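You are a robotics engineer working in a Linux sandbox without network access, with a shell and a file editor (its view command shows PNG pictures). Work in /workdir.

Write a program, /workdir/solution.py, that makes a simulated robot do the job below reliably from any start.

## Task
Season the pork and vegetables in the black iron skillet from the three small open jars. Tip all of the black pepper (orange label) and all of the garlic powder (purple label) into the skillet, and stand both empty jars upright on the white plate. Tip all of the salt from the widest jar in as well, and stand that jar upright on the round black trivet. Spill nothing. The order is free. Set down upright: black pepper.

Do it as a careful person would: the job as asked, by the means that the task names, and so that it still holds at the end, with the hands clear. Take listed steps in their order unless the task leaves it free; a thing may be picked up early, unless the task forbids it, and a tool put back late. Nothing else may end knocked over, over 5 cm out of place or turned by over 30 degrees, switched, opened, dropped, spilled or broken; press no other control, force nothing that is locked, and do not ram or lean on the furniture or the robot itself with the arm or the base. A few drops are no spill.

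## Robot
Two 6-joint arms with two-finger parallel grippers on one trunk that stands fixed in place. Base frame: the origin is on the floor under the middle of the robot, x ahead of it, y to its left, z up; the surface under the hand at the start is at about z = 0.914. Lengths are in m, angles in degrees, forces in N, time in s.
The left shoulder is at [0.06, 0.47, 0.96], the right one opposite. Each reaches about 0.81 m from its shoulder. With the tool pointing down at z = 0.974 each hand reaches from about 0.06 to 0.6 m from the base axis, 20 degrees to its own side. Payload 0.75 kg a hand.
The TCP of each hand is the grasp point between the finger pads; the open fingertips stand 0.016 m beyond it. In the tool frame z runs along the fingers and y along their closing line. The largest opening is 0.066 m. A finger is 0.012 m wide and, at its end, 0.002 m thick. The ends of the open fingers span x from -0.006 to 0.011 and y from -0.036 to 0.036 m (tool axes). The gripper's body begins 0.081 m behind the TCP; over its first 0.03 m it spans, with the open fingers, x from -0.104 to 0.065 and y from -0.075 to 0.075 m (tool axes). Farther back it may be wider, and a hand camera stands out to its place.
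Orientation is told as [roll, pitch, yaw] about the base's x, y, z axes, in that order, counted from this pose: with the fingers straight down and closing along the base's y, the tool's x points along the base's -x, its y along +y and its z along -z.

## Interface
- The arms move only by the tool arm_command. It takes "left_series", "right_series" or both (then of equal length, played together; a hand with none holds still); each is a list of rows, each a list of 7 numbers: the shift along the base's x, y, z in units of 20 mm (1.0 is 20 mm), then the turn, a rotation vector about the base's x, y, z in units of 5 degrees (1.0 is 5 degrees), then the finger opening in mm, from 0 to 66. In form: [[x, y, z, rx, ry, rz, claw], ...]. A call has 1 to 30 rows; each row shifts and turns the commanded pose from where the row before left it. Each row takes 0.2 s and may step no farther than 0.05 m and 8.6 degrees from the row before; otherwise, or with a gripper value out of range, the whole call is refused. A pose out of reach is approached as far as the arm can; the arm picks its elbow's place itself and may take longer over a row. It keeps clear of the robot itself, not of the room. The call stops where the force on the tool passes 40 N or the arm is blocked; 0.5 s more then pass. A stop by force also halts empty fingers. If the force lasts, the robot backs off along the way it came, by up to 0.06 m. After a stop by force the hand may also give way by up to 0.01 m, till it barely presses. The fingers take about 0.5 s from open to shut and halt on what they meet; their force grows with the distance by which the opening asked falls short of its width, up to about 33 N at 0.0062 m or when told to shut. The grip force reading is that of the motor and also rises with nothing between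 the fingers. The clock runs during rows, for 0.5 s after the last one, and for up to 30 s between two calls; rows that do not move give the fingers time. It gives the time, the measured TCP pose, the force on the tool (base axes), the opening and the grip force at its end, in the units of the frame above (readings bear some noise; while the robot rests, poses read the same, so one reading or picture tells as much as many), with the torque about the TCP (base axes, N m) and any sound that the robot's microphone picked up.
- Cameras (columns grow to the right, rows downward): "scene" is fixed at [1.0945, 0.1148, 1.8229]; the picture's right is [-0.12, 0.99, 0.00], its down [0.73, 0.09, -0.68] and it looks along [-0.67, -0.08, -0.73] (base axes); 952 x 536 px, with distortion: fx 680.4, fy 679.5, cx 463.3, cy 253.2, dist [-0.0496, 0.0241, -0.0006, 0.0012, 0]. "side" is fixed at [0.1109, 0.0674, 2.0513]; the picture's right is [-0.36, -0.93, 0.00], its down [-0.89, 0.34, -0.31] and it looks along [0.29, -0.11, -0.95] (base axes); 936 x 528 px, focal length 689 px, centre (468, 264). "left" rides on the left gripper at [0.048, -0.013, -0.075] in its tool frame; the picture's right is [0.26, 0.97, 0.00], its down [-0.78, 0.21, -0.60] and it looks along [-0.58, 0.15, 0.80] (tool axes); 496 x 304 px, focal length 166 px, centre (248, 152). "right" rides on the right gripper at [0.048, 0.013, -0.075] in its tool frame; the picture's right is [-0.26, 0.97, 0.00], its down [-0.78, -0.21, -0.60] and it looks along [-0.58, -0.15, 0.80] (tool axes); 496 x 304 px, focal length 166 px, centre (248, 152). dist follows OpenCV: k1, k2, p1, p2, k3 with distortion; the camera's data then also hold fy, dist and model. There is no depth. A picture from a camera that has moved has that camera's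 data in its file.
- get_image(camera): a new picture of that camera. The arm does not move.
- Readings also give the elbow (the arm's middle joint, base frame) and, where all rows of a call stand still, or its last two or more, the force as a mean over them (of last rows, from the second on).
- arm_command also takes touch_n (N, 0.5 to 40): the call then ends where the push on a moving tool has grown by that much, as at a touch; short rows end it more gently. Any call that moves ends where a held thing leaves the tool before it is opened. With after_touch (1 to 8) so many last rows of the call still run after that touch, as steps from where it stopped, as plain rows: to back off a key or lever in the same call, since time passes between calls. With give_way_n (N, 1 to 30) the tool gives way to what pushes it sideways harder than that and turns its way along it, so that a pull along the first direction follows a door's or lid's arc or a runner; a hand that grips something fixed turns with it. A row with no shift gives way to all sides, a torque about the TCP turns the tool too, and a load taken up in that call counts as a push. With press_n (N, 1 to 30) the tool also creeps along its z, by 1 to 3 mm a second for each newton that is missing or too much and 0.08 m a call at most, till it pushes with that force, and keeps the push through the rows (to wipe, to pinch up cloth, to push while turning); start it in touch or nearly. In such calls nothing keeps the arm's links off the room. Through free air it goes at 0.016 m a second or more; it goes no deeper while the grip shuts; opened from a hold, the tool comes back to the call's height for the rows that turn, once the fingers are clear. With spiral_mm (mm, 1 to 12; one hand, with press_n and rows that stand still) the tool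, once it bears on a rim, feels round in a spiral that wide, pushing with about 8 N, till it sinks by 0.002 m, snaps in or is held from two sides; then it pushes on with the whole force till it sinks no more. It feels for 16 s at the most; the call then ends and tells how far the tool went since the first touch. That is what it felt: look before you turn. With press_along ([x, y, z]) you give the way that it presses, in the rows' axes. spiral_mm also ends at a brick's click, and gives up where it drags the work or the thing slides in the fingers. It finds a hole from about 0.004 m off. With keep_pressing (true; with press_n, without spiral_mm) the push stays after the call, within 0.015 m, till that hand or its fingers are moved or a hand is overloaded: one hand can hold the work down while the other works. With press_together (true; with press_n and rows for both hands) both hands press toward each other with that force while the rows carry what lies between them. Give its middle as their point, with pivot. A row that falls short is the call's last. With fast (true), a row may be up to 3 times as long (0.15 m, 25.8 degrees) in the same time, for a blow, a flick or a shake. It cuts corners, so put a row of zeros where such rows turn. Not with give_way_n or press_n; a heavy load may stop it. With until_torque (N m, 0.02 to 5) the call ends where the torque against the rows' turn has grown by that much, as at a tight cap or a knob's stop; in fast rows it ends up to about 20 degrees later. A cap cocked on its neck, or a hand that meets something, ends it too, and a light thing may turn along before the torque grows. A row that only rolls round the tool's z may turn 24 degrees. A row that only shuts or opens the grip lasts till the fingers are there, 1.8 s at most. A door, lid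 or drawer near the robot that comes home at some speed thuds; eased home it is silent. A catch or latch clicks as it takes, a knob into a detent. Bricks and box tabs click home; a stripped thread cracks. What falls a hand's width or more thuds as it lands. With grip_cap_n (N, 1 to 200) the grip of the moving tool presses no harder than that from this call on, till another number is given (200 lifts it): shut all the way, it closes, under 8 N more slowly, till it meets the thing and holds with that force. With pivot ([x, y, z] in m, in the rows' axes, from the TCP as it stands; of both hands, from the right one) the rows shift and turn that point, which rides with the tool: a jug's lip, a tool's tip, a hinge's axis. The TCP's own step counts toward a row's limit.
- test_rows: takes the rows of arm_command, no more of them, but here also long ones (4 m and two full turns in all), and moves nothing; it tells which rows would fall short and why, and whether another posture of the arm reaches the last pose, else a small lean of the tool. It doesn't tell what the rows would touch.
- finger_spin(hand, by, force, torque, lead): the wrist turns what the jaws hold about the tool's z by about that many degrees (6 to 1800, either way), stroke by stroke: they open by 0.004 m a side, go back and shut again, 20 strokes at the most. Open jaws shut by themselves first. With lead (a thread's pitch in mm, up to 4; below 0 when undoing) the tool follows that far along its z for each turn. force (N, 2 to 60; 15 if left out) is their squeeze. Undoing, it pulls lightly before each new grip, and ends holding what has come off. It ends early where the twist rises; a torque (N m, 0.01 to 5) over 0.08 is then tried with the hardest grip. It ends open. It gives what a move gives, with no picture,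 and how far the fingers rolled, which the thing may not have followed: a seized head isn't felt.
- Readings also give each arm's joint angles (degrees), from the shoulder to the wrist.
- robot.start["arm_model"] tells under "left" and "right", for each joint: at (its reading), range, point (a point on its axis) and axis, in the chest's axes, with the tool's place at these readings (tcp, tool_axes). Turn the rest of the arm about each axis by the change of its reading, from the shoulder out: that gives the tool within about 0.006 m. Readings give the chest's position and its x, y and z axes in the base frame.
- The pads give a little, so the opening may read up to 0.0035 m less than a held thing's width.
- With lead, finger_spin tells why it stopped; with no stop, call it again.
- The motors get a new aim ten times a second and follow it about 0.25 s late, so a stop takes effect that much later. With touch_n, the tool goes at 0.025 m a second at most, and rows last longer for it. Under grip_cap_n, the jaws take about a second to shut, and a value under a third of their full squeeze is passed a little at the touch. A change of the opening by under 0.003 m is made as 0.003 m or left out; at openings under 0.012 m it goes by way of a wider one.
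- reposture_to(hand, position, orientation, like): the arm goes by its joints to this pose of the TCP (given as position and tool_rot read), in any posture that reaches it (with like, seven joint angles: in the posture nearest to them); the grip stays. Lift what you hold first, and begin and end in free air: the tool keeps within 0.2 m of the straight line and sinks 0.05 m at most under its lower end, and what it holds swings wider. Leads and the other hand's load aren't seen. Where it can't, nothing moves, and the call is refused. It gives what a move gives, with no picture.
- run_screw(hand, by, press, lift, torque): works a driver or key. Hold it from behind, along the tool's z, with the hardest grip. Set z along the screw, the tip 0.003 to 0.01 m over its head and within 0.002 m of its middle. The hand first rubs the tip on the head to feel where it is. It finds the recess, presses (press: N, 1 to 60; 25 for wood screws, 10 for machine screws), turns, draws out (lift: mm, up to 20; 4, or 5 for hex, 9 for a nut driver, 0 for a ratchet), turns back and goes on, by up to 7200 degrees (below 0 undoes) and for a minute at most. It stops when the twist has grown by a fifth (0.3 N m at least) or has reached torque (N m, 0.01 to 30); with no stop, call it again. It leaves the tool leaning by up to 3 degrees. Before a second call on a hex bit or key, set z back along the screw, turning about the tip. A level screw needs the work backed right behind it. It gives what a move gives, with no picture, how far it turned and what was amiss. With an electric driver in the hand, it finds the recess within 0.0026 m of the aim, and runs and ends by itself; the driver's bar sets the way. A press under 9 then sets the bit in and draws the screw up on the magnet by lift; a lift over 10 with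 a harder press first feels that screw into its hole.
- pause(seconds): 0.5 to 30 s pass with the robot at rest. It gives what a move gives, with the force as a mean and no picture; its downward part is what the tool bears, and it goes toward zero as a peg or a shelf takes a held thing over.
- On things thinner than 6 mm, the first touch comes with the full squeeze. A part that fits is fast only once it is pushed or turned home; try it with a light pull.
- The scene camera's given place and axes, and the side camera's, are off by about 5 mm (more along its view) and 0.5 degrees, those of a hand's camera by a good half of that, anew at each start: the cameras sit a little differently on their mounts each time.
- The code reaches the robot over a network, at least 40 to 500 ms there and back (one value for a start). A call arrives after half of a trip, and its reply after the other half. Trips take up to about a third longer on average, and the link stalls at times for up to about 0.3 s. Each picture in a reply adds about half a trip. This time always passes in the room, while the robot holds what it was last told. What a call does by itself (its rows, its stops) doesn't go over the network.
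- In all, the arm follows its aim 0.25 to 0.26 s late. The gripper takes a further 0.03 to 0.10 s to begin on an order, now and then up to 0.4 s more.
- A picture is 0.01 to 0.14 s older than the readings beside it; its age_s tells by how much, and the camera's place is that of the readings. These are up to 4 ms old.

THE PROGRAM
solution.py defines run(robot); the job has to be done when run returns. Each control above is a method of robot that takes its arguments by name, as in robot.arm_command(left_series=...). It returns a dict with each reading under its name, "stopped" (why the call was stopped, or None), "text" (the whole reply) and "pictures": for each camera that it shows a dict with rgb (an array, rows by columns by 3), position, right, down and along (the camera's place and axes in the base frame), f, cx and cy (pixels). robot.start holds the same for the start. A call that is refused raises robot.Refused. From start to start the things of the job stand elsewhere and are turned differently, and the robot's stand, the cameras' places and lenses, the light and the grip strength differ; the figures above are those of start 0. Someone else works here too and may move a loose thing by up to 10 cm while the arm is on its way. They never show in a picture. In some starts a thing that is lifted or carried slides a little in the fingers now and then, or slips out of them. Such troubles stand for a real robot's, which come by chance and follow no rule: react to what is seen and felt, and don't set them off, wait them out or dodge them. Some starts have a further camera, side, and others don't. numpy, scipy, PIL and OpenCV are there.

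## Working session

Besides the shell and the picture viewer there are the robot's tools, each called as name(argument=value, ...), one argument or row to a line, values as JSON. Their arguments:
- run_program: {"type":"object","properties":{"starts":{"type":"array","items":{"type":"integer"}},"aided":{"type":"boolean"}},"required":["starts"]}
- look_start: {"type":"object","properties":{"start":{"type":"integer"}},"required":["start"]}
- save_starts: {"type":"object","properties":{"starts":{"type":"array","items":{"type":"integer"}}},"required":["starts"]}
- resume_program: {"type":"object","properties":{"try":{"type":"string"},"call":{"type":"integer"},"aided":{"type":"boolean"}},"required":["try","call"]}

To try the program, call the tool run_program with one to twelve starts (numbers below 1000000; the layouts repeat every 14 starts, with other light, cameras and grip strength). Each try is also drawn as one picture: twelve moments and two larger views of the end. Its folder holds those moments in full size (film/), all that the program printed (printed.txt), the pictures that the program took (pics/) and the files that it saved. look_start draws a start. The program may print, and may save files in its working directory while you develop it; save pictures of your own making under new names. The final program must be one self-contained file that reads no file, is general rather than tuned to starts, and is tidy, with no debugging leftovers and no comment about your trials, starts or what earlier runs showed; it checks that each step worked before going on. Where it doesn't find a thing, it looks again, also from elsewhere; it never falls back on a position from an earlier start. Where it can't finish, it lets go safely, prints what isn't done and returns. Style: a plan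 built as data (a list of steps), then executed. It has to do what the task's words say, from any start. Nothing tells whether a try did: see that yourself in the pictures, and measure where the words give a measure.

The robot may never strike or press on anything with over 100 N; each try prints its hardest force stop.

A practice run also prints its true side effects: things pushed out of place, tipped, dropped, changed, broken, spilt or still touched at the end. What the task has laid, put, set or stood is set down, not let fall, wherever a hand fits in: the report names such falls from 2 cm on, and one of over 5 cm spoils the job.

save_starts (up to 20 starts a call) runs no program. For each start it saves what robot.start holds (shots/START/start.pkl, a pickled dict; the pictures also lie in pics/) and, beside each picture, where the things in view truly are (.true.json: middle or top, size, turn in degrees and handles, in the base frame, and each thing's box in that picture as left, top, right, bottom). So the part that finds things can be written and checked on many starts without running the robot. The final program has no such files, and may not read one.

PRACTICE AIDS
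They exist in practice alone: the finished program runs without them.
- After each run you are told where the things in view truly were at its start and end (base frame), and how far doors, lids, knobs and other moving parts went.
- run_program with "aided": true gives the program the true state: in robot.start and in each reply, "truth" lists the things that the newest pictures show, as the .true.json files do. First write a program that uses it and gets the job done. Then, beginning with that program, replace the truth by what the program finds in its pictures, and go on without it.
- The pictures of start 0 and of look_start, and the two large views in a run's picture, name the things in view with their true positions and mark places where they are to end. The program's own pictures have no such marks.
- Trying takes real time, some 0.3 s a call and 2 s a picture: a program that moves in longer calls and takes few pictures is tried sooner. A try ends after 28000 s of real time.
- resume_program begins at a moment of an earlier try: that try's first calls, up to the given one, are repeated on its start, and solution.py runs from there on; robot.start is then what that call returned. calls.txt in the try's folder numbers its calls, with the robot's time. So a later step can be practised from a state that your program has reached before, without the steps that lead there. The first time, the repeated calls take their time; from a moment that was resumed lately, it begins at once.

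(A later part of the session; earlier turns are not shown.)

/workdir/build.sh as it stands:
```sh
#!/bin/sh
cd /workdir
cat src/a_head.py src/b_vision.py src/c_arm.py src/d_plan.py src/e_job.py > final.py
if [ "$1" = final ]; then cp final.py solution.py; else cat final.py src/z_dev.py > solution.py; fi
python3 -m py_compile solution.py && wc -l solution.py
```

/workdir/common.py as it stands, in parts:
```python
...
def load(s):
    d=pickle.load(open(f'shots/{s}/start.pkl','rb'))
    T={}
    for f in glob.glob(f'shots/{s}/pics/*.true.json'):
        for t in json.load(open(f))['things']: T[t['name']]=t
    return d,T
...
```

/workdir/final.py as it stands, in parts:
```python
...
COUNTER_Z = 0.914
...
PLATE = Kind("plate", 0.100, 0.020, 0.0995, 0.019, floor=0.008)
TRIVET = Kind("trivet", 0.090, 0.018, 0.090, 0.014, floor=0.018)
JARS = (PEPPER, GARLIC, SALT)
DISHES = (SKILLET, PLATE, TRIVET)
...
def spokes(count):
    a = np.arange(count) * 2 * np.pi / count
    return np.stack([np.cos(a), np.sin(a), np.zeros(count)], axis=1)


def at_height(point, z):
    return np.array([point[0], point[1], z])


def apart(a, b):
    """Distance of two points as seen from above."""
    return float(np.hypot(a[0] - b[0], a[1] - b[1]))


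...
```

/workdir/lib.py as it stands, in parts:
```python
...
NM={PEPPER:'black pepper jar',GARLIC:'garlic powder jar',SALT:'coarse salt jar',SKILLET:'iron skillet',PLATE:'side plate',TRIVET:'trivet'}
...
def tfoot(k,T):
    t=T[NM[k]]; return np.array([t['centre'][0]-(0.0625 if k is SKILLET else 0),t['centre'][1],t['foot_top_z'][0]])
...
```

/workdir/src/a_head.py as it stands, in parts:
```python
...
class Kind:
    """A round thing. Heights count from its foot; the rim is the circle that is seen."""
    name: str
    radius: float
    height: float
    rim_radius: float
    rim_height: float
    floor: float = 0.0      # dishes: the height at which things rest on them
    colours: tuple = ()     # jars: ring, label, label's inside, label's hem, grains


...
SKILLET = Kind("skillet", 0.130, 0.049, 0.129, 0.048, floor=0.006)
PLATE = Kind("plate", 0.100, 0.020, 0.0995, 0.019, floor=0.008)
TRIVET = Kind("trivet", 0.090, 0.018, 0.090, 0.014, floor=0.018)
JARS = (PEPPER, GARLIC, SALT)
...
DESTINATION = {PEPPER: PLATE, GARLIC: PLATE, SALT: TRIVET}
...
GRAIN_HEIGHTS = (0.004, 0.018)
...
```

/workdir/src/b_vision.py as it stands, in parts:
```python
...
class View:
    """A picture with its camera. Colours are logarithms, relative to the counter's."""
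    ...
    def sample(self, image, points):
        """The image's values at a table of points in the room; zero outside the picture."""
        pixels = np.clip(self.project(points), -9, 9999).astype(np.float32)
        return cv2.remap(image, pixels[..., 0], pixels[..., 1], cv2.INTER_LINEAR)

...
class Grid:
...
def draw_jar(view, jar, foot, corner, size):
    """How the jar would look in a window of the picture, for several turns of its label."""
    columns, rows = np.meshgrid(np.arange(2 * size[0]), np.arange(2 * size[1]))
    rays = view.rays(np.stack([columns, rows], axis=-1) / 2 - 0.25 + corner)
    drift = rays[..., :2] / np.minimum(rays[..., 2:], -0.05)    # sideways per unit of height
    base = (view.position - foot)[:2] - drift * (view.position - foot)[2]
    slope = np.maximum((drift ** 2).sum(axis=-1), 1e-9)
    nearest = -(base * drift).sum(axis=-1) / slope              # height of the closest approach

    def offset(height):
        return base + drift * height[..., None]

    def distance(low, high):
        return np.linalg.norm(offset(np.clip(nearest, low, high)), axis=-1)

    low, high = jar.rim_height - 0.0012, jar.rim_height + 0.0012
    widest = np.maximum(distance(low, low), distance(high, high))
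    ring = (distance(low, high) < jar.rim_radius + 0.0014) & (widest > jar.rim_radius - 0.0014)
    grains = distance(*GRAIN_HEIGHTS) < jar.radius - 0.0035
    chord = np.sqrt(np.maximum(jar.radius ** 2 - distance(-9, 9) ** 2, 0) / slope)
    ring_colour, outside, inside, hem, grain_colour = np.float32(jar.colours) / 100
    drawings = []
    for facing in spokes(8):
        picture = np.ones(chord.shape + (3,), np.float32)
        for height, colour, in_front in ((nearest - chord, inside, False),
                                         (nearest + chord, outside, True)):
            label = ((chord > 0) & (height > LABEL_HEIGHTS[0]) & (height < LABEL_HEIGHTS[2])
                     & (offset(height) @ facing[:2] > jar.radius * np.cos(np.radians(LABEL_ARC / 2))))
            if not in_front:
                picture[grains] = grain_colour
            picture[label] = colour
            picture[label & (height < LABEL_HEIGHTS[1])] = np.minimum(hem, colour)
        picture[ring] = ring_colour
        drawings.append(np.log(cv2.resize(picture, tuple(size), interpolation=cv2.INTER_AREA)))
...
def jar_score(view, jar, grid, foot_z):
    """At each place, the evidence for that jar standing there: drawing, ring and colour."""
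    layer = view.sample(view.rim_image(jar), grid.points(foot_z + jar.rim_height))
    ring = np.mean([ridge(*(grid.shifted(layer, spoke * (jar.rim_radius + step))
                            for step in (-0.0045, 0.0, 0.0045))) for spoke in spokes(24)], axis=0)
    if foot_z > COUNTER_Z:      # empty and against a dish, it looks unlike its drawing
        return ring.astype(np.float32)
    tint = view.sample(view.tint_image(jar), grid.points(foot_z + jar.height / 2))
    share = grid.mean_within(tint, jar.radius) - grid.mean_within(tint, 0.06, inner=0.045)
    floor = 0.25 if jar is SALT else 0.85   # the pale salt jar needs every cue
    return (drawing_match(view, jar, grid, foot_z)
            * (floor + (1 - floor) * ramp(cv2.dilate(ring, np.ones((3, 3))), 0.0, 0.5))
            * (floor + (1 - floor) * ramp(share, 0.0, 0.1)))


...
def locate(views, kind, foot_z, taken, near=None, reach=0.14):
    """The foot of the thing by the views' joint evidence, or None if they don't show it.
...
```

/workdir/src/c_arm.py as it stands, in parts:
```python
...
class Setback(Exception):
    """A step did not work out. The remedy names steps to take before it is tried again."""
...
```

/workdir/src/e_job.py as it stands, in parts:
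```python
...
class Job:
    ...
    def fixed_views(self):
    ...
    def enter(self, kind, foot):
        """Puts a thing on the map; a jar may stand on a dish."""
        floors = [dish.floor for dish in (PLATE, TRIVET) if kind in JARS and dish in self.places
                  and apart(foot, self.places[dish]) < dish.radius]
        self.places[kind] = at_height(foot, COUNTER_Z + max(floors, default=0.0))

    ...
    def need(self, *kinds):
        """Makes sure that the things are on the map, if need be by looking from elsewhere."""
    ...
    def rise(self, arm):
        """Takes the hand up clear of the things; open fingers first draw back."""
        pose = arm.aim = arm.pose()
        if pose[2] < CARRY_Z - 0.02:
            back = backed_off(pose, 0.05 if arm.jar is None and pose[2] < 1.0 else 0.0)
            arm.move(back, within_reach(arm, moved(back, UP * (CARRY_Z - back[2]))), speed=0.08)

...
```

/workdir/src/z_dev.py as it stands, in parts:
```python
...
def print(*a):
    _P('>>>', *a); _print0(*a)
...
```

```bash
cd /workdir; cat src/e_job.py src/z_dev.py
```

```text
# ---------------------------------------------------------------- the job

LOOKOUTS = ((-35, 0.36), (0, 0.36), (0, 0.52), (-35, 0.52))     # left arm's bearing, distance
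APPROACH = ((0.085, 0.007), (0.062, 0.0025), (0.0, 0.003))      # distance from the grip, tolerance
TRIES = 9           # setbacks allowed for each jar


class Job:
    """The steps of the job, and the map of the counter that they share."""

    def __init__(self, robot):
        self.robot = robot
        self.arms = [Arm(robot, "left"), Arm(robot, "right")]
        self.cameras = {name: np.zeros(3) for name in robot.start["pictures"]
                        if name not in ("left", "right")}   # the fixed ones, with their errors
        self.places = {}        # the foot of each thing that is not in a hand
        self.hands = {}         # the arm that serves each jar
        self.origins = {}       # where each jar was taken from
        self.widths = {}        # how wide each jar was in a fresh grip
        self.emptied, self.stood, self.setbacks = set(), set(), Counter()

    # ------------------------------------------------------------ the map

    def fixed_views(self):
        views = []
        for name, error in self.cameras.items():
            view = View(self.robot.get_image(camera=name)["pictures"][name])
            view.position -= error
            view.hide(solid for arm in self.arms for solid in arm.solids())
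            views.append(view)
        return views

    def align_cameras(self):
        """Makes each fixed camera agree with the map, which then holds when one is blocked."""
        for name, view in zip(self.cameras, self.fixed_views()):
            seen = {kind: locate([view], kind, foot[2], {}, foot, 0.03) for kind, foot in self.places.items()}
            errors = [foot - self.places[kind] for kind, foot in seen.items() if foot is not None]
            if errors:
                self.cameras[name] += np.median(errors, axis=0)

    def enter(self, kind, foot):
        """Puts a thing on the map; a jar may stand on a dish."""
        floors = [dish.floor for dish in (PLATE, TRIVET) if kind in JARS and dish in self.places
                  and apart(foot, self.places[dish]) < dish.radius]
        self.places[kind] = at_height(foot, COUNTER_Z + max(floors, default=0.0))

    def update_map(self):
        """Brings the map up to date by the fixed cameras; a thing that is gone leaves it."""
        views, old, self.places = self.fixed_views(), self.places, {}
        for kind in (PLATE, SKILLET, TRIVET, GARLIC, PEPPER, SALT):
            if any(arm.jar is kind for arm in self.arms):
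                continue
            foot = locate(views, kind, old[kind][2], self.places, old[kind]) if kind in old else None
            if foot is None:
                foot = locate(views, kind, COUNTER_Z, self.places)
            if foot is not None:
                self.enter(kind, foot)

    def need(self, *kinds):
        """Makes sure that the things are on the map, if need be by looking from elsewhere."""
        def missing():
            return [kind for kind in kinds if kind not in self.places]

        self.update_map()
        free = [arm for arm in self.arms if arm.jar is None]
        if missing():
            for arm in free:
                self.park(arm)
            self.update_map()
        for arm in free:
            sense = np.sign(arm.shoulder[1])
            for bearing, distance in LOOKOUTS:
                if not missing():
                    return
                point = at_height(arm.shoulder + distance * heading(sense * bearing), 1.17)
                self.swing(arm, pose_at(point, sense * (bearing + 25), 50, sense * 180))
                view = arm.look()
                for kind in missing():
                    foot = locate([view], kind, COUNTER_Z, self.places)
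                    if foot is not None:
                        self.enter(kind, foot)
            self.park(arm)
        if missing():
            raise Setback("not found: " + ", ".join(kind.name for kind in missing()))

    # ------------------------------------------------------------ close looks

    def sight(self, arm, kind, foot):
        """The foot of the thing as the hand camera sees it, close to the given one."""
        rim, score = fit_rim(arm.look(past_jar=True), kind, foot + UP * kind.rim_height, 0.016, 0.016)
        if score < 0.28:
            raise Setback(f"the hand camera does not see the {kind.name} in its place")
        return rim - UP * kind.rim_height

    def hover(self, arm, pose, kind):
        """Swings to a pose that overlooks the thing, and gives its foot as seen from there."""
        self.swing(arm, within_reach(arm, pose))
        before = dict(self.places)
        self.update_map()
        mapped = before[kind]
        for other, foot in before.items():
            if apart(foot, mapped) < 0.3 and other in self.places and apart(foot, self.places[other]) > 0.015:
                raise Setback(f"the {other.name} is not where it was")
        view = arm.look(past_jar=True)
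        foot = locate([view], kind, mapped[2], others(self.places, kind) if kind in JARS else {}, mapped)
        if foot is None:
            if kind not in self.places:
                raise Setback(f"the {kind.name} is not where it was")
            return mapped
        if apart(foot, mapped) > 0.05:
            self.enter(kind, foot)
            raise Setback(f"the {kind.name} is not where it was")
        self.places.setdefault(kind, mapped)
        rim, score = fit_rim(view, kind, foot + UP * kind.rim_height, 0.01, 0.016)
        return rim - UP * kind.rim_height if score > 0.3 else foot

    def watch_grip(self, arm):
        """Learns from the hand camera how the jar sits in the fingers."""
        jar = arm.jar
        foot, axis = arm.jar_line()
        across = arm.axes()[:, 1]
        ring_axes = np.column_stack([np.cross(across, axis), across, axis])
        rim, score = fit_rim(arm.look(), jar, foot + axis * (jar.rim_height - 0.008), 0.015, 0.028, ring_axes)
        if score > 0.33:
            arm.jar_foot = arm.axes().T @ (rim - axis * jar.rim_height - arm.position()) * [1, 0, 1]

    def need_firm_grip(self, arm):
        """A jar that has slid down to its neck is put back and gripped anew."""
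        jar = arm.jar
        depth = jar.rim_height + arm.jar_foot @ arm.jar_axis
        if (depth < 0.01 or arm.width() < self.widths[jar] - 0.003) and self.setbacks[jar] < TRIES / 2:
            raise Setback(f"the {jar.name} has slid in the fingers", remedy=("put_back",))

    # ------------------------------------------------------------ moves

    def swing(self, arm, pose):
        """Goes by the joints to a pose high above the things."""
        arm.follow(best_swing(arm, arm.route(pose)[0], self.places), 0.15 if arm.jar else 0.22)
        arm.aim = pose

    def rise(self, arm):
        """Takes the hand up clear of the things; open fingers first draw back."""
        pose = arm.aim = arm.pose()
        if pose[2] < CARRY_Z - 0.02:
            back = backed_off(pose, 0.05 if arm.jar is None and pose[2] < 1.0 else 0.0)
            arm.move(back, within_reach(arm, moved(back, UP * (CARRY_Z - back[2]))), speed=0.08)

    def park(self, arm):
        if np.abs(arm.joints() - arm.home).max() > 0.1:
            self.rise(arm)
            arm.follow(best_swing(arm, arm.home, self.places), 0.22)

    def set_down(self, arm, pose):
        """Lowers the jar toward the pose till it bears on something, lets go and draws back."""
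        arm.move(moved(pose, UP * 0.016), speed=0.05, within=0.004)
        heights = [arm.position()[2]]
        while len(heights) < 3 or heights[-3] - heights[-1] > 0.0015 or heights[-1] < arm.aim[2] + 0.004:
            if arm.aim[2] < pose[2] - 0.03:
                raise Setback(f"the {arm.jar.name} met nothing to stand on")
            arm.move(moved(arm.aim, -UP * 0.0025), speed=0.02)
            heights.append(arm.position()[2])
        jar, foot = arm.jar, arm.jar_line()[0]
        arm.jar = None
        arm.set_claw(2 * jar.radius, 2 * jar.radius + 0.006, OPEN)
        arm.aim = arm.pose()
        arm.move(backed_off(arm.aim, 0.07), speed=0.06)
        return foot

    # ------------------------------------------------------------ steps

    def take(self, jar):
        """Grips the jar, guided by the hand camera, and lifts it."""
        arm = self.hands[jar]
        if arm.jar is jar:
            return
        self.need(jar)
        grip = best_grip(arm, jar, self.places[jar], self.places)[1]
        foot = self.hover(arm, moved(backed_off(grip, 0.07), self.places[jar] + UP * 0.07), jar)
        for distance, within in APPROACH:
            for _ in range(3):
                aimed_at = foot
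                arm.move(moved(backed_off(grip, distance), foot), speed=0.05 + distance / 2, within=within)
                foot = self.sight(arm, jar, foot)
                if apart(foot, aimed_at) < 0.003 + distance / 20:
                    break
        arm.set_claw(2 * jar.radius + 0.006, 2 * jar.radius, 0.0)
        if not -0.008 < arm.width() - 2 * jar.radius < 0.004:
            raise Setback(f"the fingers missed the {jar.name}")
        arm.jar, arm.sense = jar, np.sign(grip[5])
        arm.jar_axis = arm.axes().T @ UP
        arm.jar_foot = arm.axes().T @ (foot - arm.position()) * [1, 0, 1]
        self.origins[jar], self.widths[jar] = self.places[jar], arm.width()
        self.rise(arm)
        del self.places[jar]
        self.watch_grip(arm)
        self.need_firm_grip(arm)

    def tip(self, jar):
        """Rolls the jar mouth down over the skillet, lets it run out and rights it again."""
        arm = self.hands[jar]
        self.need(SKILLET)
        foot = self.hover(arm, best_tipping(arm, self.places)[0], SKILLET)
        self.need_firm_grip(arm)
        middle = at_height((foot + self.places[SKILLET]) / 2, COUNTER_Z)
        poses = best_tipping(arm, {**self.places, SKILLET: middle})
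        if apart(landing(arm, poses[-2]), middle) > SKILLET.radius - 0.045:
            raise Setback("the skillet is out of reach")
        arm.move(*poses[:3], speed=0.08, within=0.008)
        arm.move(*poses[3:], speed=0.04)
        arm.call("pause", seconds=2.0)
        arm.move(*poses[-2::-1], speed=0.08)

    def stand(self, jar):
        """Sets the jar down on its dish once it is seen to be empty, and sees that it stands."""
        arm, dish = self.hands[jar], DESTINATION[jar]
        self.need(dish)
        follower = next((other for other in others(self.places, jar)
                         if DESTINATION.get(other) is dish and other not in self.stood), None)
        offset = best_spot(arm, jar, dish, self.places, follower)[1]
        spot = self.places[dish] + offset
        grip = best_grip(arm, jar, spot, self.places)[1]
        middle = self.hover(arm, moved(grip, spot + UP * 0.1 - 0.13 * heading(grip[3])), dish)
        self.watch_grip(arm)
        grip = best_grip(arm, jar, spot, self.places)[1]
        pose = moved(grip, at_height(middle, COUNTER_Z) + offset)
        arm.move(within_reach(arm, moved(pose, UP * 0.1)), moved(pose, UP * 0.04), speed=0.08, within=0.007)
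        middle = at_height(self.sight(arm, dish, middle), COUNTER_Z)
        if speckle(arm.look(), jar, *arm.jar_line()) < 0.2:
            self.emptied.add(jar)
        elif self.setbacks[jar] < TRIES / 2:
            raise Setback(f"the {jar.name} is not empty", remedy=("tip",))
        self.places[jar] = spot
        foot = self.sight(arm, jar, self.set_down(arm, moved(grip, middle + offset)))
        if apart(foot, middle) > dish.radius - jar.radius - 0.01:
            raise Setback(f"the {jar.name} does not stand well on the {dish.name}")
        self.stood.add(jar)
        self.rise(arm)

    def put_back(self, jar):
        """Stands the jar on a free place at or close to where it came from."""
        arm = self.hands[jar]
        if arm.jar is not jar:
            return
        self.update_map()
        spots = [self.origins[jar] + spoke * distance for distance in (0, 0.04, 0.08) for spoke in spokes(8)]
        spot = min(spots, key=lambda foot: crowding(np.array([[*foot, 0.005]]), self.places))
        pose = moved(best_grip(arm, jar, spot, self.places)[1], spot)
        self.swing(arm, within_reach(arm, moved(pose, UP * 0.1)))
        arm.move(moved(pose, UP * 0.04), speed=0.08)
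        self.set_down(arm, pose)
        self.enter(jar, spot)
        self.rise(arm)

    def withdraw(self, jar):
        """Takes the jar's arm back to where it started."""
        self.park(self.hands[jar])

    def check(self, jar):
        """With the hands clear, sees that the jar still stands upright on its dish."""
        dish = DESTINATION[jar]
        self.stood.discard(jar)
        self.need(jar, dish)
        if apart(self.places[jar], self.places[dish]) > dish.radius - jar.radius:
            raise Setback(f"the {jar.name} is off the {dish.name}", remedy=("take", "stand", "withdraw"))
        self.stood.add(jar)

    # ------------------------------------------------------------ plan

    def plan(self):
        """The list of steps. The plate's two jars come in the order that leaves the hand most room."""
        self.need(*DISHES, *JARS)
        self.align_cameras()
        places = self.places
        for jar in JARS:
            self.hands[jar] = min(self.arms, key=lambda arm: max(
                apart(arm.shoulder, places[kind]) for kind in (jar, DESTINATION[jar])))

        def hazard(pair):
            first, second = pair
            return (best_grip(self.hands[first], first, places[first], places)[0]
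                    + best_spot(self.hands[first], first, PLATE, places, second)[0])

        order = [*min((PEPPER, GARLIC), (GARLIC, PEPPER), key=hazard), SALT]
        steps = []
        for jar, following in zip(order, order[1:] + [None]):
            steps += [("take", jar), ("tip", jar), ("stand", jar)]
            if self.hands.get(following) is not self.hands[jar]:
                steps.append(("withdraw", jar))
        return steps + [("check", jar) for jar in order]

    def recover(self, arm):
        """Takes the hand clear after a setback. It opens only if it carries nothing."""
        try:
            if arm.jar is None and arm.claw < OPEN:
                arm.set_claw(OPEN)
            self.rise(arm)
        except Setback as setback:
            print(f"while taking the hand clear: {setback}")

    def execute(self, plan):
        """Runs the steps. A failed one is tried again, after its remedy and with the jar in hand."""
        steps = deque(plan)
        while steps:
            action, jar = steps.popleft()
            try:
                getattr(self, action)(jar)
            except Setback as setback:
                print(f"{action}, {jar.name}: {setback}")
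                self.recover(self.hands[jar])
                self.setbacks[jar] += 1
                if self.setbacks[jar] < TRIES:
                    again = [*setback.remedy, *(["take"] if action in ("tip", "stand") else []), action]
                else:
                    steps = deque(step for step in steps if step[1] is not jar)
                    again = ["put_back", "withdraw"] if self.setbacks[jar] < 2 * TRIES else []
                steps.extendleft((step, jar) for step in reversed(again))

    def report(self):
        undone = [f"the {jar.name} is not emptied" for jar in JARS if jar not in self.emptied]
        undone += [f"the {jar.name} does not stand on the {DESTINATION[jar].name}"
                   for jar in JARS if jar not in self.stood]
        print("Not done: " + "; ".join(undone) if undone else "All three jars are emptied and stand in place.")


def run(robot):
    job = Job(robot)
    try:
        job.execute(job.plan())
    except Setback as setback:
        print(setback)
    job.report()


# ---- development wrapper
import pickle as _pk, time as _tm, sys as _sys, traceback as _tb
np.set_printoptions(precision=4, suppress=True, linewidth=200)
_OUT = []; _LOG = []; _TR = {}
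_NM = {PEPPER:'black pepper jar',GARLIC:'garlic powder jar',SALT:'coarse salt jar',SKILLET:'iron skillet',PLATE:'side plate',TRIVET:'trivet'}
def _P(*a): _OUT.append(' '.join(str(x) for x in a))
def _tag():
    f = _sys._getframe(2); n = []
    while f:
        if f.f_code.co_name not in ('run', '_run0', 'execute', 'call', 'w', '<listcomp>', '_wg') and f.f_globals is globals(): n.append(f.f_code.co_name)
        f = f.f_back
    return '/'.join(n[::-1])
def _true(k):
    t = _TR.get(_NM[k])
    if t is None: return None
    return np.array([t['centre'][0] - (0.0625 if k is SKILLET else 0), t['centre'][1], t['foot_top_z'][0]])
class _Spy:
    def __init__(s, r):
        s._r = r; s.start = r.start; s.Refused = r.Refused; s.n = 0
        _LOG.append(('start', r.start)); s.truth(r.start)
    def truth(s, rep):
        for t in rep.get('truth', []) or []:
            o = _TR.get(t['name'])
            if o and t['name'] in _NM.values() and (np.linalg.norm(np.subtract(o['centre'], t['centre'])) > 0.0015 or abs(o.get('tilt', 0) - t.get('tilt', 0)) > 1):
                _P('      TRUE', t['name'], t['centre'], 'tilt', t.get('tilt'))
            _TR[t['name']] = t
    def __getattr__(s, name):
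        f = getattr(s._r, name)
        def w(**k):
            tag = _tag(); s.n += 1
            rep = f(**k); _LOG.append((tag, rep))
            if name == 'get_image': _P(s.n, tag, 'pic', k['camera'])
            else:
                h = 'left' if 'left_series' in k else 'right' if 'right_series' in k else None
                if h:
                    r = np.array(k[h + '_series'])
                    _P(s.n, tag, 't%.1f' % rep['t'], h[0], len(r), 'd', (r[:, :3].sum(0) * 20).round(1), 'at', np.array(rep[h + '_position']), 'F', rep[h + '_contact_force'], 'w', rep[h + '_width'], rep['stopped'] or '')
                    if 'sound' in rep['text'].lower() or 'heard' in rep['text'].lower(): _P('      SOUND', [l for l in rep['text'].split('\n') if 'sound' in l.lower() or 'heard' in l.lower()])
            s.truth(rep)
            return rep
        return w
_fit0, _loc0, _run0, _print0 = fit_rim, locate, run, print
def fit_rim(view, kind, centre, *a):
    c, s = _fit0(view, kind, centre, *a); t = _true(kind)
    _P('      fit', kind.name, 's%.2f' % s, 'shift', ((c - centre) * 1000).round(1), 'err', None if t is None else ((c - UP * kind.rim_height - t) * 1000).round(1))
    return c, s
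def locate(views, kind, *a, **k):
    f = _loc0(views, kind, *a, **k); t = _true(kind)
    if f is None or t is None or apart(f, t) > 0.015 or views[0].focal[0] < 300:
        _P('      locate', kind.name, f, 'err', None if t is None or f is None else ((f - t) * 1000).round(0))
    return f
_gs0 = speckle
def speckle(view, jar, foot, axis):
    g = _gs0(view, jar, foot, axis); _P('      grains', jar.name, '%.2f' % g); return g
_wg0 = Job.watch_grip
def _wg(s, arm):
    ok = _wg0(s, arm); t = _true(arm.jar)
    _P('      grip', 'ok', 'height %.1f' % (-arm.jar_foot @ arm.jar_axis * 1000), 'true', None if t is None else round((arm.position()[2] - t[2]) * 1000, 1), 'foot', arm.jar_foot * 1000)
    _LOG[-1][1]['line'] = (arm.jar.name, *arm.jar_line(arm.position(), arm.axes()))
    return ok
Job.watch_grip = _wg
def print(*a):
    _P('>>>', *a); _print0(*a)
def run(robot):
    t0 = _tm.process_time()
    try: _run0(_Spy(robot))
    except Exception:
        _P(_tb.format_exc()); _print0(_tb.format_exc()[-600:])
    finally:
        _P('cpu', _tm.process_time() - t0)
        open('out.txt', 'w').write('\n'.join(_OUT) + '\n')
        _pk.dump(_LOG, open('log.pkl', 'wb'))
```

```bash
cd /workdir; cat lib.py t_on.py summ.py; ls runs; cat t_map.py
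```

```text
from common import *
import os,sys,time
exec(open('final.py').read())
NM={PEPPER:'black pepper jar',GARLIC:'garlic powder jar',SALT:'coarse salt jar',SKILLET:'iron skillet',PLATE:'side plate',TRIVET:'trivet'}
def LOG(d): return pickle.load(open(glob.glob(f'runs/{d}*/log.pkl')[0],'rb'))
def pic(L,i): return list(L[i][1]['pictures'].values())[0]
def gray(a,k=100,o=128): return np.repeat(np.clip(a*k+o,0,255).astype(np.uint8)[...,None],3,2)
class Fake:
    def __init__(s,start): s.start=start
    def get_image(s,camera): return s.rep
def tfoot(k,T):
    t=T[NM[k]]; return np.array([t['centre'][0]-(0.0625 if k is SKILLET else 0),t['centre'][1],t['foot_top_z'][0]])
def replay(pats,tags):
    """yields run, index, tag, arm, truth, reply for hand pictures with such tags"""
    for d in sorted(sum([glob.glob(f'runs/{a}*') for a in pats],[])):
        L=pickle.load(open(d+'/log.pkl','rb')); f=Fake(L[0][1]); A={h:Arm(f,h) for h in('left','right')}; T={}; last=L[0][1]
        for i,(t,r) in enumerate(L):
            for x in r.get('truth',[]): T[x['name']]=x
            if 'left_position' in r: last=r
            elif t.endswith('look'):
                h=list(r['pictures'])[0]; a=A[h]; a.reading=last; f.rep=r
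                if t in tags: yield d[5:].replace('_start','_'),i,t,a,T,r
                elif t=='take/confirm/sight/look': a.look()
def near_jar(a,T): return min(JARS,key=lambda k:np.linalg.norm(tfoot(k,T)+UP*0.04-a.position()-0.04*a.axes()[:,2]))
from lib import *
R={}
for d in sorted(sum([glob.glob(f'runs/{a}*') for a in sys.argv[1:]],[])):
    L=pickle.load(open(d+'/log.pkl','rb')); f=Fake(L[0][1]); A=[Arm(f,h) for h in('left','right')]; T={}
    for i,(t,r) in enumerate(L):
        for x in r.get('truth',[]): T[x['name']]=x
        if 'left_position' in r:
            for a in A: a.reading=r
        elif t.endswith('fixed_views'):
            v=None
            for k in JARS:
                p=tfoot(k,T)
                if 0.918<p[2]<0.935 and apart(p,tfoot(DESTINATION[k],T))<0.07:
                    if v is None: v=View(pic(L,i)); v.hide(s for a in A for s in a.solids())
                    g=Grid.around(p,0.17,0.002); m=jar_score(v,k,g,COUNTER_Z+DESTINATION[k].floor)
                    for o in JARS:
                        if o is not k and (o is GARLIC or k is SALT): m=m*(g.distance_to(tfoot(o,T))>0.03)
                    vis=v.sample(v.free,(p+UP*k.rim_height+spokes(12)*k.radius)[None]).mean()
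                    a_,sa=g.best(m*(g.distance_to(p)<0.025)); b,sb=g.best(m*(g.distance_to(p)>0.025)*(g.distance_to(p)<0.14))
                    R.setdefault((k.name,list(r['pictures'])[0],vis>0.9),[]).append((sa,sb,apart(a_,p)*100,d[5:],i))
for k in sorted(R):
    r=sorted(R[k]); A=np.array([x[:3] for x in r]); print(k,len(r),'true',np.percentile(A[:,0],[0,10,50]).round(2),'false',np.percentile(A[:,1],[50,90,100]).round(2),'err',np.percentile(A[:,2],[50,100]).round(1),r[0][3:])
import sys,glob,re
for d in sorted(sum([glob.glob(f'runs/{a}*') for a in sys.argv[1:]],[])):
    t=open(d+'/out.txt').read().split('\n')
    fits={}
    for l in t:
        m=re.match(r'\s+fit (\w+).* s(-?[\d.]+) shift',l)
        if m: fits.setdefault(m[1],[]).append(float(m[2]))
    print(d,{k:min(v) for k,v in fits.items()},t[-2])
    for i,l in enumerate(t):
        if l.startswith('>>>') or 'SOUND' in l or 'Error' in l: print('    ',i,l[:170])
003_start5
004_start3
004_start4
005_start5
006_start5
007_start0
007_start1
007_start2
007_start3
007_start4
007_start8
008_start1
008_start10
008_start11
008_start3
008_start6
008_start7
008_start8
008_start9
from common import *
import os,sys,time
exec(open('final.py').read())
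NM={PEPPER:'black pepper jar',GARLIC:'garlic powder jar',SALT:'coarse salt jar',SKILLET:'iron skillet',PLATE:'side plate',TRIVET:'trivet'}
class R:
    def get_image(s,camera): return s.start
S=sorted(map(int,os.listdir('shots')))
cams=sys.argv[1].split(',')
E=[]
for s in S:
    d,T=load(s); r=R(); r.start=d; j=Job(r); j.cameras=cams; t0=time.time(); j.update_map(); t1=time.time(); p1=dict(j.places); j.update_map()
    e=[apart(p[k],np.array(T[n]['centre'])-([0.0625,0,0] if k is SKILLET else 0))*1000 if k in p else -1 for p in(p1,j.places) for k,n in NM.items()]
    E.append(e)
    if max(e)>20 or min(e)<0: print(s,np.round(e),'%.1f %.1f'%(t1-t0,time.time()-t1))
print(cams,np.median(E,0).round(1),'%.1f %.1f'%(t1-t0,time.time()-t1))
```

```bash
cd /workdir; cat > t_col.py <<'E'
from lib import *
C={PLATE:[],TRIVET:[]}
for s in range(14):
    d,T=load(s)
    for cam in('scene','side'):
        if cam not in d['pictures']: continue
        v=View(d['pictures'][cam])
        for k in C:
            p=np.array(T[NM[k]]['centre']); p[2]=COUNTER_Z+k.floor
            pts=p+spokes(16)*np.linspace(0.1,0.7,6)[:,None,None]*k.radius
            C[k].append(np.exp(np.median(v.sample(v.logs,pts).reshape(-1,3),0)))
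for k in C: print(k.name,np.percentile(C[k],[10,50,90],axis=0).round(2))
E
python3 t_col.py; ls runs/008_start1 runs/008_start1/film; grep -c . runs/008_start1/out.txt; python3 -c "
import pickle,os
for s in sorted(map(int,os.listdir('shots'))):
    d=pickle.load(open(f'shots/{s}/start.pkl','rb'))
    if 'side' not in d['pictures']: print(s,end=' ')
"
```

```text
plate [[1.04 1.05 1.11]
 [1.17 1.2  1.27]
 [1.2  1.23 1.31]]
trivet [[0.4  0.41 0.41]
 [0.47 0.47 0.49]
 [0.6  0.61 0.63]]
runs/008_start1:
calls.txt
film
film.png
log.pkl
out.txt
pics
printed.txt
solution.py

runs/008_start1/film:
00_0s.png
01_20s.png
02_42s.png
03_62s.png
04_80s.png
05_100s.png
06_128s.png
07_153s.png
08_183s.png
09_215s.png
10_260s.png
11_300s.png
273
```

```bash
cd /workdir; python3 - <<'E'
import re
p='src/b_vision.py'; s=open(p).read()
s=s.replace('''    """How the jar would look in a window of the picture, for several turns of its label."""
''','''    """How the jar would look in a window of the picture, for several turns of its label.

    A jar on the counter is drawn with grains, one on its dish is drawn empty.
    """
''')
s=s.replace('''    grains = distance(*GRAIN_HEIGHTS) < jar.radius - 0.0035
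''','''    grains = (distance(*GRAIN_HEIGHTS) < jar.radius - 0.0035) & (foot[2] == COUNTER_Z)
    dish = (distance(0, 0) < DESTINATION[jar].radius) & (foot[2] > COUNTER_Z)
''')
s=s.replace('''        picture = np.ones(chord.shape + (3,), np.float32)
''','''        picture = np.ones(chord.shape + (3,), np.float32)
        picture[dish] = np.float32(DESTINATION[jar].colours) / 100
''')
s=s.replace('''    if foot_z > COUNTER_Z:      # empty and against a dish, it looks unlike its drawing
        return ring.astype(np.float32)
''','')
open(p,'w').write(s)
p='src/a_head.py'; s=open(p).read()
s=s.replace('floor=0.008)','floor=0.008, colours=(117, 120, 127))').replace('floor=0.018)','floor=0.018, colours=(47, 47, 49))')
s=s.replace("# jars: ring, label, label's inside, label's hem, grains","# of a dish; of a jar's ring, label, label's inside, label's hem and grains")
open(p,'w').write(s)
E
./build.sh; time python3 t_on.py 008
```

```text
1184 solution.py
('black pepper jar', 'scene', np.False_) 5 true [0.   0.02 0.05] false [0.21 0.31 0.33] err [2.4 2.5] ('008_start11', 67)
('black pepper jar', 'scene', np.True_) 32 true [0.57 0.6  0.65] false [0.33 0.36 0.75] err [0.7 2.5] ('008_start6', 130)
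('black pepper jar', 'side', np.False_) 3 true [0.   0.09 0.45] false [0.23 0.26 0.27] err [1.1 2.4] ('008_start8', 73)
('black pepper jar', 'side', np.True_) 34 true [0.59 0.59 0.66] false [0.23 0.27 0.28] err [0.4 1.1] ('008_start10', 138)
('garlic powder jar', 'scene', np.False_) 1 true [0.01 0.01 0.01] false [0.26 0.26 0.26] err [2.4 2.4] ('008_start7', 66)
('garlic powder jar', 'scene', np.True_) 42 true [0.47 0.51 0.59] false [0.37 0.6  0.64] err [0.8 2.5] ('008_start8', 138)
('garlic powder jar', 'side', np.True_) 43 true [0.49 0.5  0.58] false [0.26 0.43 0.44] err [0.6 1.1] ('008_start6', 107)
real	0m52.504s
user	0m51.829s
sys	0m0.717s
```

```bash
cd /workdir; python3 - <<'E'
p='src/e_job.py'; s=open(p).read()
s=s.replace('''        self.emptied, self.stood, self.setbacks = set(), set(), Counter()
''','''        self.stood = {}         # where each finished jar stands, counted from its dish
        self.emptied, self.setbacks = set(), Counter()
''')
s=s.replace('''            if any(arm.jar is kind for arm in self.arms):
                continue
            foot = locate(views, kind, old[kind][2], self.places, old[kind]) if kind in old else None
            if foot is None:
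                foot = locate(views, kind, COUNTER_Z, self.places)
            if foot is not None:
                self.enter(kind, foot)
''','''            if kind in self.stood or any(arm.jar is kind for arm in self.arms):
                continue
            foot = locate(views, kind, old[kind][2], self.places, old[kind]) if kind in old else None
            if foot is None:
                foot = locate(views, kind, COUNTER_Z, self.places)
            if foot is not None:
                self.enter(kind, foot)
                self.places.update({jar: foot + offset for jar, offset in self.stood.items()
                                    if DESTINATION[jar] is kind})
''')
s=s.replace('''        self.stood.add(jar)
        self.rise(arm)
''','''        self.stood[jar] = at_height(foot - middle, dish.floor)
        self.rise(arm)
''')
s=s.replace('''        dish = DESTINATION[jar]
        self.stood.discard(jar)
        self.need(jar, dish)
        if apart(self.places[jar], self.places[dish]) > dish.radius - jar.radius:
            raise Setback(f"the {jar.name} is off the {dish.name}", remedy=("take", "stand", "withdraw"))
        self.stood.add(jar)
''','''        self.need(jar)
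        foot = self.places[jar]
        if jar not in self.stood or locate(self.fixed_views(), jar, foot[2], {}, foot, 0.03) is None:
            self.stood.pop(jar, None)
            raise Setback(f"the {jar.name} is not seen on the {DESTINATION[jar].name}",
                          remedy=("take", "stand", "withdraw"))
''')
open(p,'w').write(s)
E
./build.sh
```

```text
1187 solution.py
```

run_program(
  starts=[12,13,14,16],
  aided=true,
)

```text
start 12: the program ran to its end; ended at 411 s after 192 calls; force stops 0; side effects: none; picture: runs/009_start12/film.png
truly, at the start (base frame, m): coarse salt jar middle [0.613, -0.148, 0.954], turned 81.0 degrees; iron skillet middle [0.573, 0.05, 0.945], turned 0.0 degrees; trivet middle [0.429, -0.198, 0.923], turned 86.0 degrees; garlic powder jar middle [0.595, 0.268, 0.957], turned -108.0 degrees; side plate middle [0.428, 0.333, 0.924], turned -93.0 degrees; black pepper jar middle [0.594, 0.393, 0.957], turned -19.0 degrees; oven mode dial middle [0.317, -0.58, 0.812], turned to 0.0 degrees (shut 0.0, open 270.0); rice glass middle [0.49, -0.7, 0.96], turned -90.0 degrees; carrot slice middle [0.46, 0.05, 0.925], turned -90.0 degrees; smoked pork chunk middle [0.509, 0.097, 0.928], turned -90.0 degrees; smoked pork chunk middle [0.471, -0.001, 0.928], turned -90.0 degrees; onion sliver middle [0.561, 0.069, 0.923], turned -90.0 degrees; rear left burner knob middle [0.669, -0.443, 0.925], turned to 0.0 degrees (shut 0.0, open 150.0); onion piece middle [0.521, -0.004, 0.925], turned -83.0 degrees; front left burner knob middle [0.669, -0.543, 0.925], turned to 0.0 degrees (shut 0.0, open 150.0); onion piece middle [0.539, 0.004, 0.922], turned -90.0 degrees
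truly, at the end (base frame, m): coarse salt jar middle [0.428, -0.199, 0.972], turned 75.0 degrees; iron skillet middle [0.573, 0.05, 0.945], turned 0.0 degrees; trivet middle [0.429, -0.198, 0.923], turned 86.0 degrees; garlic powder jar middle [0.465, 0.312, 0.963], turned -109.0 degrees; side plate middle [0.428, 0.333, 0.924], turned -93.0 degrees; black pepper jar middle [0.413, 0.363, 0.963], turned -27.0 degrees; rice glass middle [0.49, -0.7, 0.96], turned -90.0 degrees; oven mode dial middle [0.317, -0.58, 0.812], turned to 0.0 degrees (shut 0.0, open 270.0); carrot slice middle [0.46, 0.05, 0.925], turned -90.0 degrees; smoked pork chunk middle [0.509, 0.097, 0.928], turned -90.0 degrees; smoked pork chunk middle [0.471, -0.001, 0.928], turned -90.0 degrees; onion sliver middle [0.561, 0.069, 0.923], turned -90.0 degrees; onion piece middle [0.519, -0.004, 0.924], turned -83.0 degrees; onion piece middle [0.539, 0.004, 0.922], turned -90.0 degrees; rear left burner knob middle [0.669, -0.443, 0.925], turned to 0.0 degrees (shut 0.0, open 150.0); front left burner knob middle [0.669, -0.543, 0.925], turned to 0.0 degrees (shut 0.0, open 150.0)
truly, parts that move: oven mode dial turns from 0 (shut) to 270 (open) degrees: 0 at the start, 0 to 0 on the way, 0 at the end; rear left burner knob turns from 0 (shut) to 150 (open) degrees: 0 at the start, 0 to 0 on the way, 0 at the end; front left burner knob turns from 0 (shut) to 150 (open) degrees: 0 at the start, 0 to 0 on the way, 0 at the end; top drawer slides from 0 (shut) to 475 (open) mm: 0 at the start, 0 to 0 on the way, 0 at the end; pepper mill crank turns from 0 (shut) to 360 (open) degrees: 0 at the start, 0 to 0 on the way, 0 at the end
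All three jars are emptied and stand in place.

start 13: the program ran to its end; ended at 309 s after 187 calls; force stops 0; side effects: none; picture: runs/009_start13/film.png
truly, at the start (base frame, m): coarse salt jar middle [0.513, -0.271, 0.954], turned 162.0 degrees; iron skillet middle [0.473, -0.05, 0.945], turned 0.0 degrees; trivet middle [0.335, -0.312, 0.923], turned 71.0 degrees; garlic powder jar middle [0.511, 0.224, 0.957], turned 148.0 degrees; side plate middle [0.351, 0.266, 0.924], turned 96.0 degrees; black pepper jar middle [0.512, 0.391, 0.957], turned 93.0 degrees; rear left burner knob middle [0.569, -0.543, 0.925], turned to 0.0 degrees (shut 0.0, open 150.0); front left burner knob middle [0.569, -0.643, 0.925], turned to 0.0 degrees (shut 0.0, open 150.0); rice glass middle [0.39, -0.8, 0.96], turned -90.0 degrees; oven mode dial middle [0.217, -0.68, 0.812], turned to 0.0 degrees (shut 0.0, open 270.0); coarse salt cap middle [0.62, -0.33, 0.922], turned -90.0 degrees; pepper mill crank middle [0.715, -0.394, 1.047], turned to 0.0 degrees (shut 0.0, open 360.0); smoked pork chunk middle [0.371, -0.101, 0.928], turned -90.0 degrees; top drawer middle [0.478, -0.299, 0.784], slid to 0.0 (shut 0.0, open 0.475); pot holder middle [0.653, 0.333, 0.917], its own corners [[0.552, 0.425, 0.917], [0.56, 0.238, 0.917], [0.747, 0.244, 0.917], [0.74, 0.431, 0.917]], 100% lying open
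truly, at the end (base frame, m): coarse salt jar middle [0.339, -0.309, 0.972], turned 150.0 degrees; iron skillet middle [0.473, -0.05, 0.945], turned 0.0 degrees; trivet middle [0.335, -0.312, 0.923], turned 71.0 degrees; garlic powder jar middle [0.385, 0.238, 0.963], turned 157.0 degrees; side plate middle [0.351, 0.266, 0.924], turned 96.0 degrees; black pepper jar middle [0.336, 0.291, 0.963], turned 77.0 degrees; rear left burner knob middle [0.569, -0.543, 0.925], turned to 0.0 degrees (shut 0.0, open 150.0); front left burner knob middle [0.569, -0.643, 0.925], turned to 0.0 degrees (shut 0.0, open 150.0); rice glass middle [0.39, -0.8, 0.96], turned -90.0 degrees; oven mode dial middle [0.217, -0.68, 0.812], turned to 0.0 degrees (shut 0.0, open 270.0); coarse salt cap middle [0.62, -0.33, 0.922], turned -90.0 degrees; pepper mill crank middle [0.715, -0.394, 1.047], turned to 0.0 degrees (shut 0.0, open 360.0); smoked pork chunk middle [0.371, -0.101, 0.928], turned -90.0 degrees; pot holder middle [0.653, 0.333, 0.917], its own corners [[0.552, 0.425, 0.917], [0.56, 0.238, 0.917], [0.747, 0.244, 0.917], [0.74, 0.431, 0.917]], 100% lying open; top drawer middle [0.478, -0.299, 0.784], slid to 0.0 (shut 0.0, open 0.475); onion piece middle [0.419, -0.104, 0.924], turned -84.0 degrees
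truly, parts that move: rear left burner knob turns from 0 (shut) to 150 (open) degrees: 0 at the start, 0 to 0 on the way, 0 at the end; front left burner knob turns from 0 (shut) to 150 (open) degrees: 0 at the start, 0 to 0 on the way, 0 at the end; oven mode dial turns from 0 (shut) to 270 (open) degrees: 0 at the start, 0 to 0 on the way, 0 at the end; pepper mill crank turns from 0 (shut) to 360 (open) degrees: 0 at the start, 0 to 0 on the way, 0 at the end; top drawer slides from 0 (shut) to 475 (open) mm: 0 at the start, 0 to 0 on the way, 0 at the end
stand, garlic powder jar: the hand camera does not see the plate in its place
All three jars are emptied and stand in place.

start 14: the program ran to its end; ended at 284 s after 182 calls; force stops 0; side effects: none; picture: runs/009_start14/film.png
truly, at the start (base frame, m): coarse salt jar middle [0.543, -0.256, 0.954], turned -42.0 degrees; iron skillet middle [0.523, 0.0, 0.945], turned 0.0 degrees; trivet middle [0.377, -0.278, 0.923], turned 102.0 degrees; garlic powder jar middle [0.481, 0.166, 0.957], turned -177.0 degrees; side plate middle [0.389, 0.339, 0.924], turned -99.0 degrees; black pepper jar middle [0.557, 0.309, 0.957], turned -144.0 degrees; smoked pork chunk middle [0.459, 0.047, 0.928], turned -90.0 degrees; carrot slice middle [0.41, 0.0, 0.925], turned -90.0 degrees; rice glass middle [0.44, -0.75, 0.96], turned -90.0 degrees; oven mode dial middle [0.267, -0.63, 0.812], turned to 0.0 degrees (shut 0.0, open 270.0); rear left burner knob middle [0.619, -0.493, 0.925], turned to 0.0 degrees (shut 0.0, open 150.0); smoked pork chunk middle [0.421, -0.051, 0.928], turned -90.0 degrees; onion sliver middle [0.511, 0.019, 0.923], turned -90.0 degrees; front left burner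 knob middle [0.619, -0.593, 0.925], turned to 0.0 degrees (shut 0.0, open 150.0); onion piece middle [0.471, -0.054, 0.925], turned -83.0 degrees; onion piece middle [0.489, -0.046, 0.922], turned -90.0 degrees
truly, at the end (base frame, m): coarse salt jar middle [0.381, -0.268, 0.972], turned -50.0 degrees; iron skillet middle [0.523, 0.0, 0.945], turned 0.0 degrees; trivet middle [0.377, -0.278, 0.923], turned 102.0 degrees; garlic powder jar middle [0.413, 0.305, 0.963], turned -141.0 degrees; side plate middle [0.389, 0.339, 0.924], turned -99.0 degrees; black pepper jar middle [0.36, 0.356, 0.963], turned -132.0 degrees; smoked pork chunk middle [0.459, 0.047, 0.928], turned -90.0 degrees; carrot slice middle [0.403, 0.001, 0.925], turned -90.0 degrees; rice glass middle [0.44, -0.75, 0.96], turned -90.0 degrees; oven mode dial middle [0.267, -0.63, 0.812], turned to 0.0 degrees (shut 0.0, open 270.0); smoked pork chunk middle [0.421, -0.051, 0.928], turned -90.0 degrees; rear left burner knob middle [0.619, -0.493, 0.925], turned to 0.0 degrees (shut 0.0, open 150.0); onion sliver middle [0.511, 0.019, 0.923], turned -90.0 degrees; onion piece middle [0.469, -0.054, 0.924], turned -83.0 degrees; front left burner knob middle [0.619, -0.593, 0.925], turned to 0.0 degrees (shut 0.0, open 150.0); onion piece middle [0.489, -0.046, 0.922], turned -90.0 degrees
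truly, parts that move: oven mode dial turns from 0 (shut) to 270 (open) degrees: 0 at the start, 0 to 0 on the way, 0 at the end; rear left burner knob turns from 0 (shut) to 150 (open) degrees: 0 at the start, 0 to 0 on the way, 0 at the end; front left burner knob turns from 0 (shut) to 150 (open) degrees: 0 at the start, 0 to 0 on the way, 0 at the end; top drawer slides from 0 (shut) to 475 (open) mm: 0 at the start, 0 to 0 on the way, 0 at the end; pepper mill crank turns from 0 (shut) to 360 (open) degrees: 0 at the start, 0 to 0 on the way, 0 at the end
All three jars are emptied and stand in place.

start 16: the program ran to its end; ended at 404 s after 186 calls; force stops 0; side effects: none; picture: runs/009_start16/film.png
truly, at the start (base frame, m): coarse salt jar middle [0.65, -0.267, 0.954], turned -102.0 degrees; iron skillet middle [0.623, 0.0, 0.945], turned 0.0 degrees; trivet middle [0.489, -0.276, 0.923], turned 77.0 degrees; garlic powder jar middle [0.654, 0.277, 0.957], turned 4.0 degrees; side plate middle [0.504, 0.274, 0.924], turned 83.0 degrees; black pepper jar middle [0.638, 0.452, 0.957], turned 164.0 degrees; oven mode dial middle [0.367, -0.63, 0.812], turned to 0.0 degrees (shut 0.0, open 270.0); carrot slice middle [0.51, 0.0, 0.925], turned -90.0 degrees; rice glass middle [0.54, -0.75, 0.96], turned -90.0 degrees; smoked pork chunk middle [0.559, 0.047, 0.928], turned -90.0 degrees; smoked pork chunk middle [0.521, -0.051, 0.928], turned -90.0 degrees
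truly, at the end (base frame, m): coarse salt jar middle [0.492, -0.286, 0.972], turned -113.0 degrees; iron skillet middle [0.623, 0.0, 0.945], turned 0.0 degrees; trivet middle [0.489, -0.276, 0.923], turned 77.0 degrees; garlic powder jar middle [0.541, 0.268, 0.963], turned 6.0 degrees; side plate middle [0.504, 0.274, 0.924], turned 83.0 degrees; black pepper jar middle [0.475, 0.288, 0.963], turned 142.0 degrees; carrot slice middle [0.51, 0.0, 0.925], turned -90.0 degrees; oven mode dial middle [0.367, -0.63, 0.812], turned to 0.0 degrees (shut 0.0, open 270.0); smoked pork chunk middle [0.559, 0.047, 0.928], turned -90.0 degrees; smoked pork chunk middle [0.521, -0.051, 0.928], turned -90.0 degrees; rice glass middle [0.54, -0.75, 0.96], turned -90.0 degrees
truly, parts that move: oven mode dial turns from 0 (shut) to 270 (open) degrees: 0 at the start, 0 to 0 on the way, 0 at the end; top drawer slides from 0 (shut) to 475 (open) mm: 0 at the start, 0 to 0 on the way, 0 at the end; rear left burner knob turns from 0 (shut) to 150 (open) degrees: 0 at the start, 0 to 0 on the way, 0 at the end; pepper mill crank turns from 0 (shut) to 360 (open) degrees: 0 at the start, 0 to 0 on the way, 0 at the end; front left burner knob turns from 0 (shut) to 150 (open) degrees: 0 at the start, 0 to 0 on the way, 0 at the end
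All three jars are emptied and stand in place.
```

```bash
cd /workdir; python3 summ.py 009; grep -n -B12 -A12 '>>> stand' runs/009_start13/out.txt | cut -c1-200; python3 - <<'E'
from lib import *
for s in (0,14,2,16):
    d,T=load(s); print(s,{k.name:np.round(tfoot(k,T),3).tolist() for k in JARS+DISHES})
E
```

```text
runs/009_start12 {'garlic': 0.64, 'skillet': 0.69, 'plate': 0.73, 'black': 0.37, 'salt': 0.68, 'trivet': 0.75} cpu 51.707428227
     295 >>> All three jars are emptied and stand in place.
runs/009_start13 {'garlic': 0.57, 'skillet': 0.73, 'plate': 0.23, 'black': 0.28, 'salt': 0.53, 'trivet': 0.53} cpu 52.476263143999994
     64 >>> stand, garlic powder jar: the hand camera does not see the plate in its place
     296 >>> All three jars are emptied and stand in place.
runs/009_start14 {'garlic': 0.56, 'skillet': 0.74, 'plate': 0.48, 'black': 0.56, 'salt': 0.63, 'trivet': 0.68} cpu 52.298043131
     282 >>> All three jars are emptied and stand in place.
runs/009_start16 {'garlic': 0.56, 'skillet': 0.65, 'plate': 0.7, 'black': 0.53, 'salt': 0.66, 'trivet': 0.59} cpu 51.698220987
     302 >>> All three jars are emptied and stand in place.
53-37 stand/hover/look pic left
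54-      locate plate [0.3635 0.2508 0.914 ] err [ 12. -15.   0.]
55-      fit plate s0.76 shift [-4.1  7.7  9.5] err [ 8.3 -7.5  9.5]
56-38 stand/watch_grip/look pic left
57-      fit garlic powder jar s0.76 shift [-0.3 -0.3  7. ] err [ 1.8 -0.7  2.3]
58-      grip ok height 43.0 true 45.4 foot [-30.8078   0.      30.3266]
59-39 stand/move/follow t81.4 l 21 d [  93.1 -112.3  -75.4] at [0.3916 0.2379 0.9972] F [0.2, 0.0, 5.7] w 0.0363 
60-      TRUE garlic powder jar [0.388, 0.239, 0.996] tilt 1
61-40 stand/move/follow t82.5 l 2 d [ 5.4 -0.8 30.1] at [0.3943 0.2373 1.0082] F [-0.5, -2.0, -8.4] w 0.0363 
62-      TRUE garlic powder jar [0.39, 0.238, 1.006] tilt 1
63-41 stand/sight/look pic left
64-      fit plate s0.23 shift [ -3.4   1.5 -11. ] err [ 4.9 -6.  -1.5]
65:>>> stand, garlic powder jar: the hand camera does not see the plate in its place
66-42 recover/rise/move/follow t84.2 l 4 d [-2.3  1.4 61.1] at [0.3956 0.2376 1.0707] F [0.2, 0.2, -9.4] w 0.0363 
67-      TRUE garlic powder jar [0.393, 0.24, 1.068] tilt 1
68-43 stand/need/update_map/fixed_views pic scene
69-44 stand/need/update_map/fixed_views pic side
70-45 stand/hover/swing/follow t89.5 l 11 d [-99.1 114.2 -15.7] at [0.2981 0.3519 1.069 ] F [9.8, -3.6, 4.2] w 0.0363 
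71-      TRUE garlic powder jar [0.295, 0.355, 1.067] tilt 0
72-46 stand/hover/update_map/fixed_views pic scene
73-47 stand/hover/update_map/fixed_views pic side
74-48 stand/hover/look pic left
75-      locate plate [0.3654 0.2509 0.914 ] err [ 14. -15.   0.]
76-      fit plate s0.77 shift [-6.5  8.6 10.3] err [ 7.9 -6.5 10.3]
77-49 stand/watch_grip/look pic left
0 {'black pepper jar': [0.557, 0.309, 0.914], 'garlic powder jar': [0.481, 0.166, 0.914], 'salt jar': [0.543, -0.256, 0.914], 'skillet': [0.46, 0.0, 0.914], 'plate': [0.389, 0.339, 0.914], 'trivet': [0.377, -0.278, 0.914]}
14 {'black pepper jar': [0.557, 0.309, 0.914], 'garlic powder jar': [0.481, 0.166, 0.914], 'salt jar': [0.543, -0.256, 0.914], 'skillet': [0.46, 0.0, 0.914], 'plate': [0.389, 0.339, 0.914], 'trivet': [0.377, -0.278, 0.914]}
2 {'black pepper jar': [0.638, 0.452, 0.914], 'garlic powder jar': [0.654, 0.277, 0.914], 'salt jar': [0.65, -0.267, 0.914], 'skillet': [0.56, 0.0, 0.914], 'plate': [0.504, 0.274, 0.914], 'trivet': [0.489, -0.276, 0.914]}
16 {'black pepper jar': [0.638, 0.452, 0.914], 'garlic powder jar': [0.654, 0.277, 0.914], 'salt jar': [0.65, -0.267, 0.914], 'skillet': [0.56, 0.0, 0.914], 'plate': [0.504, 0.274, 0.914], 'trivet': [0.489, -0.276, 0.914]}
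```

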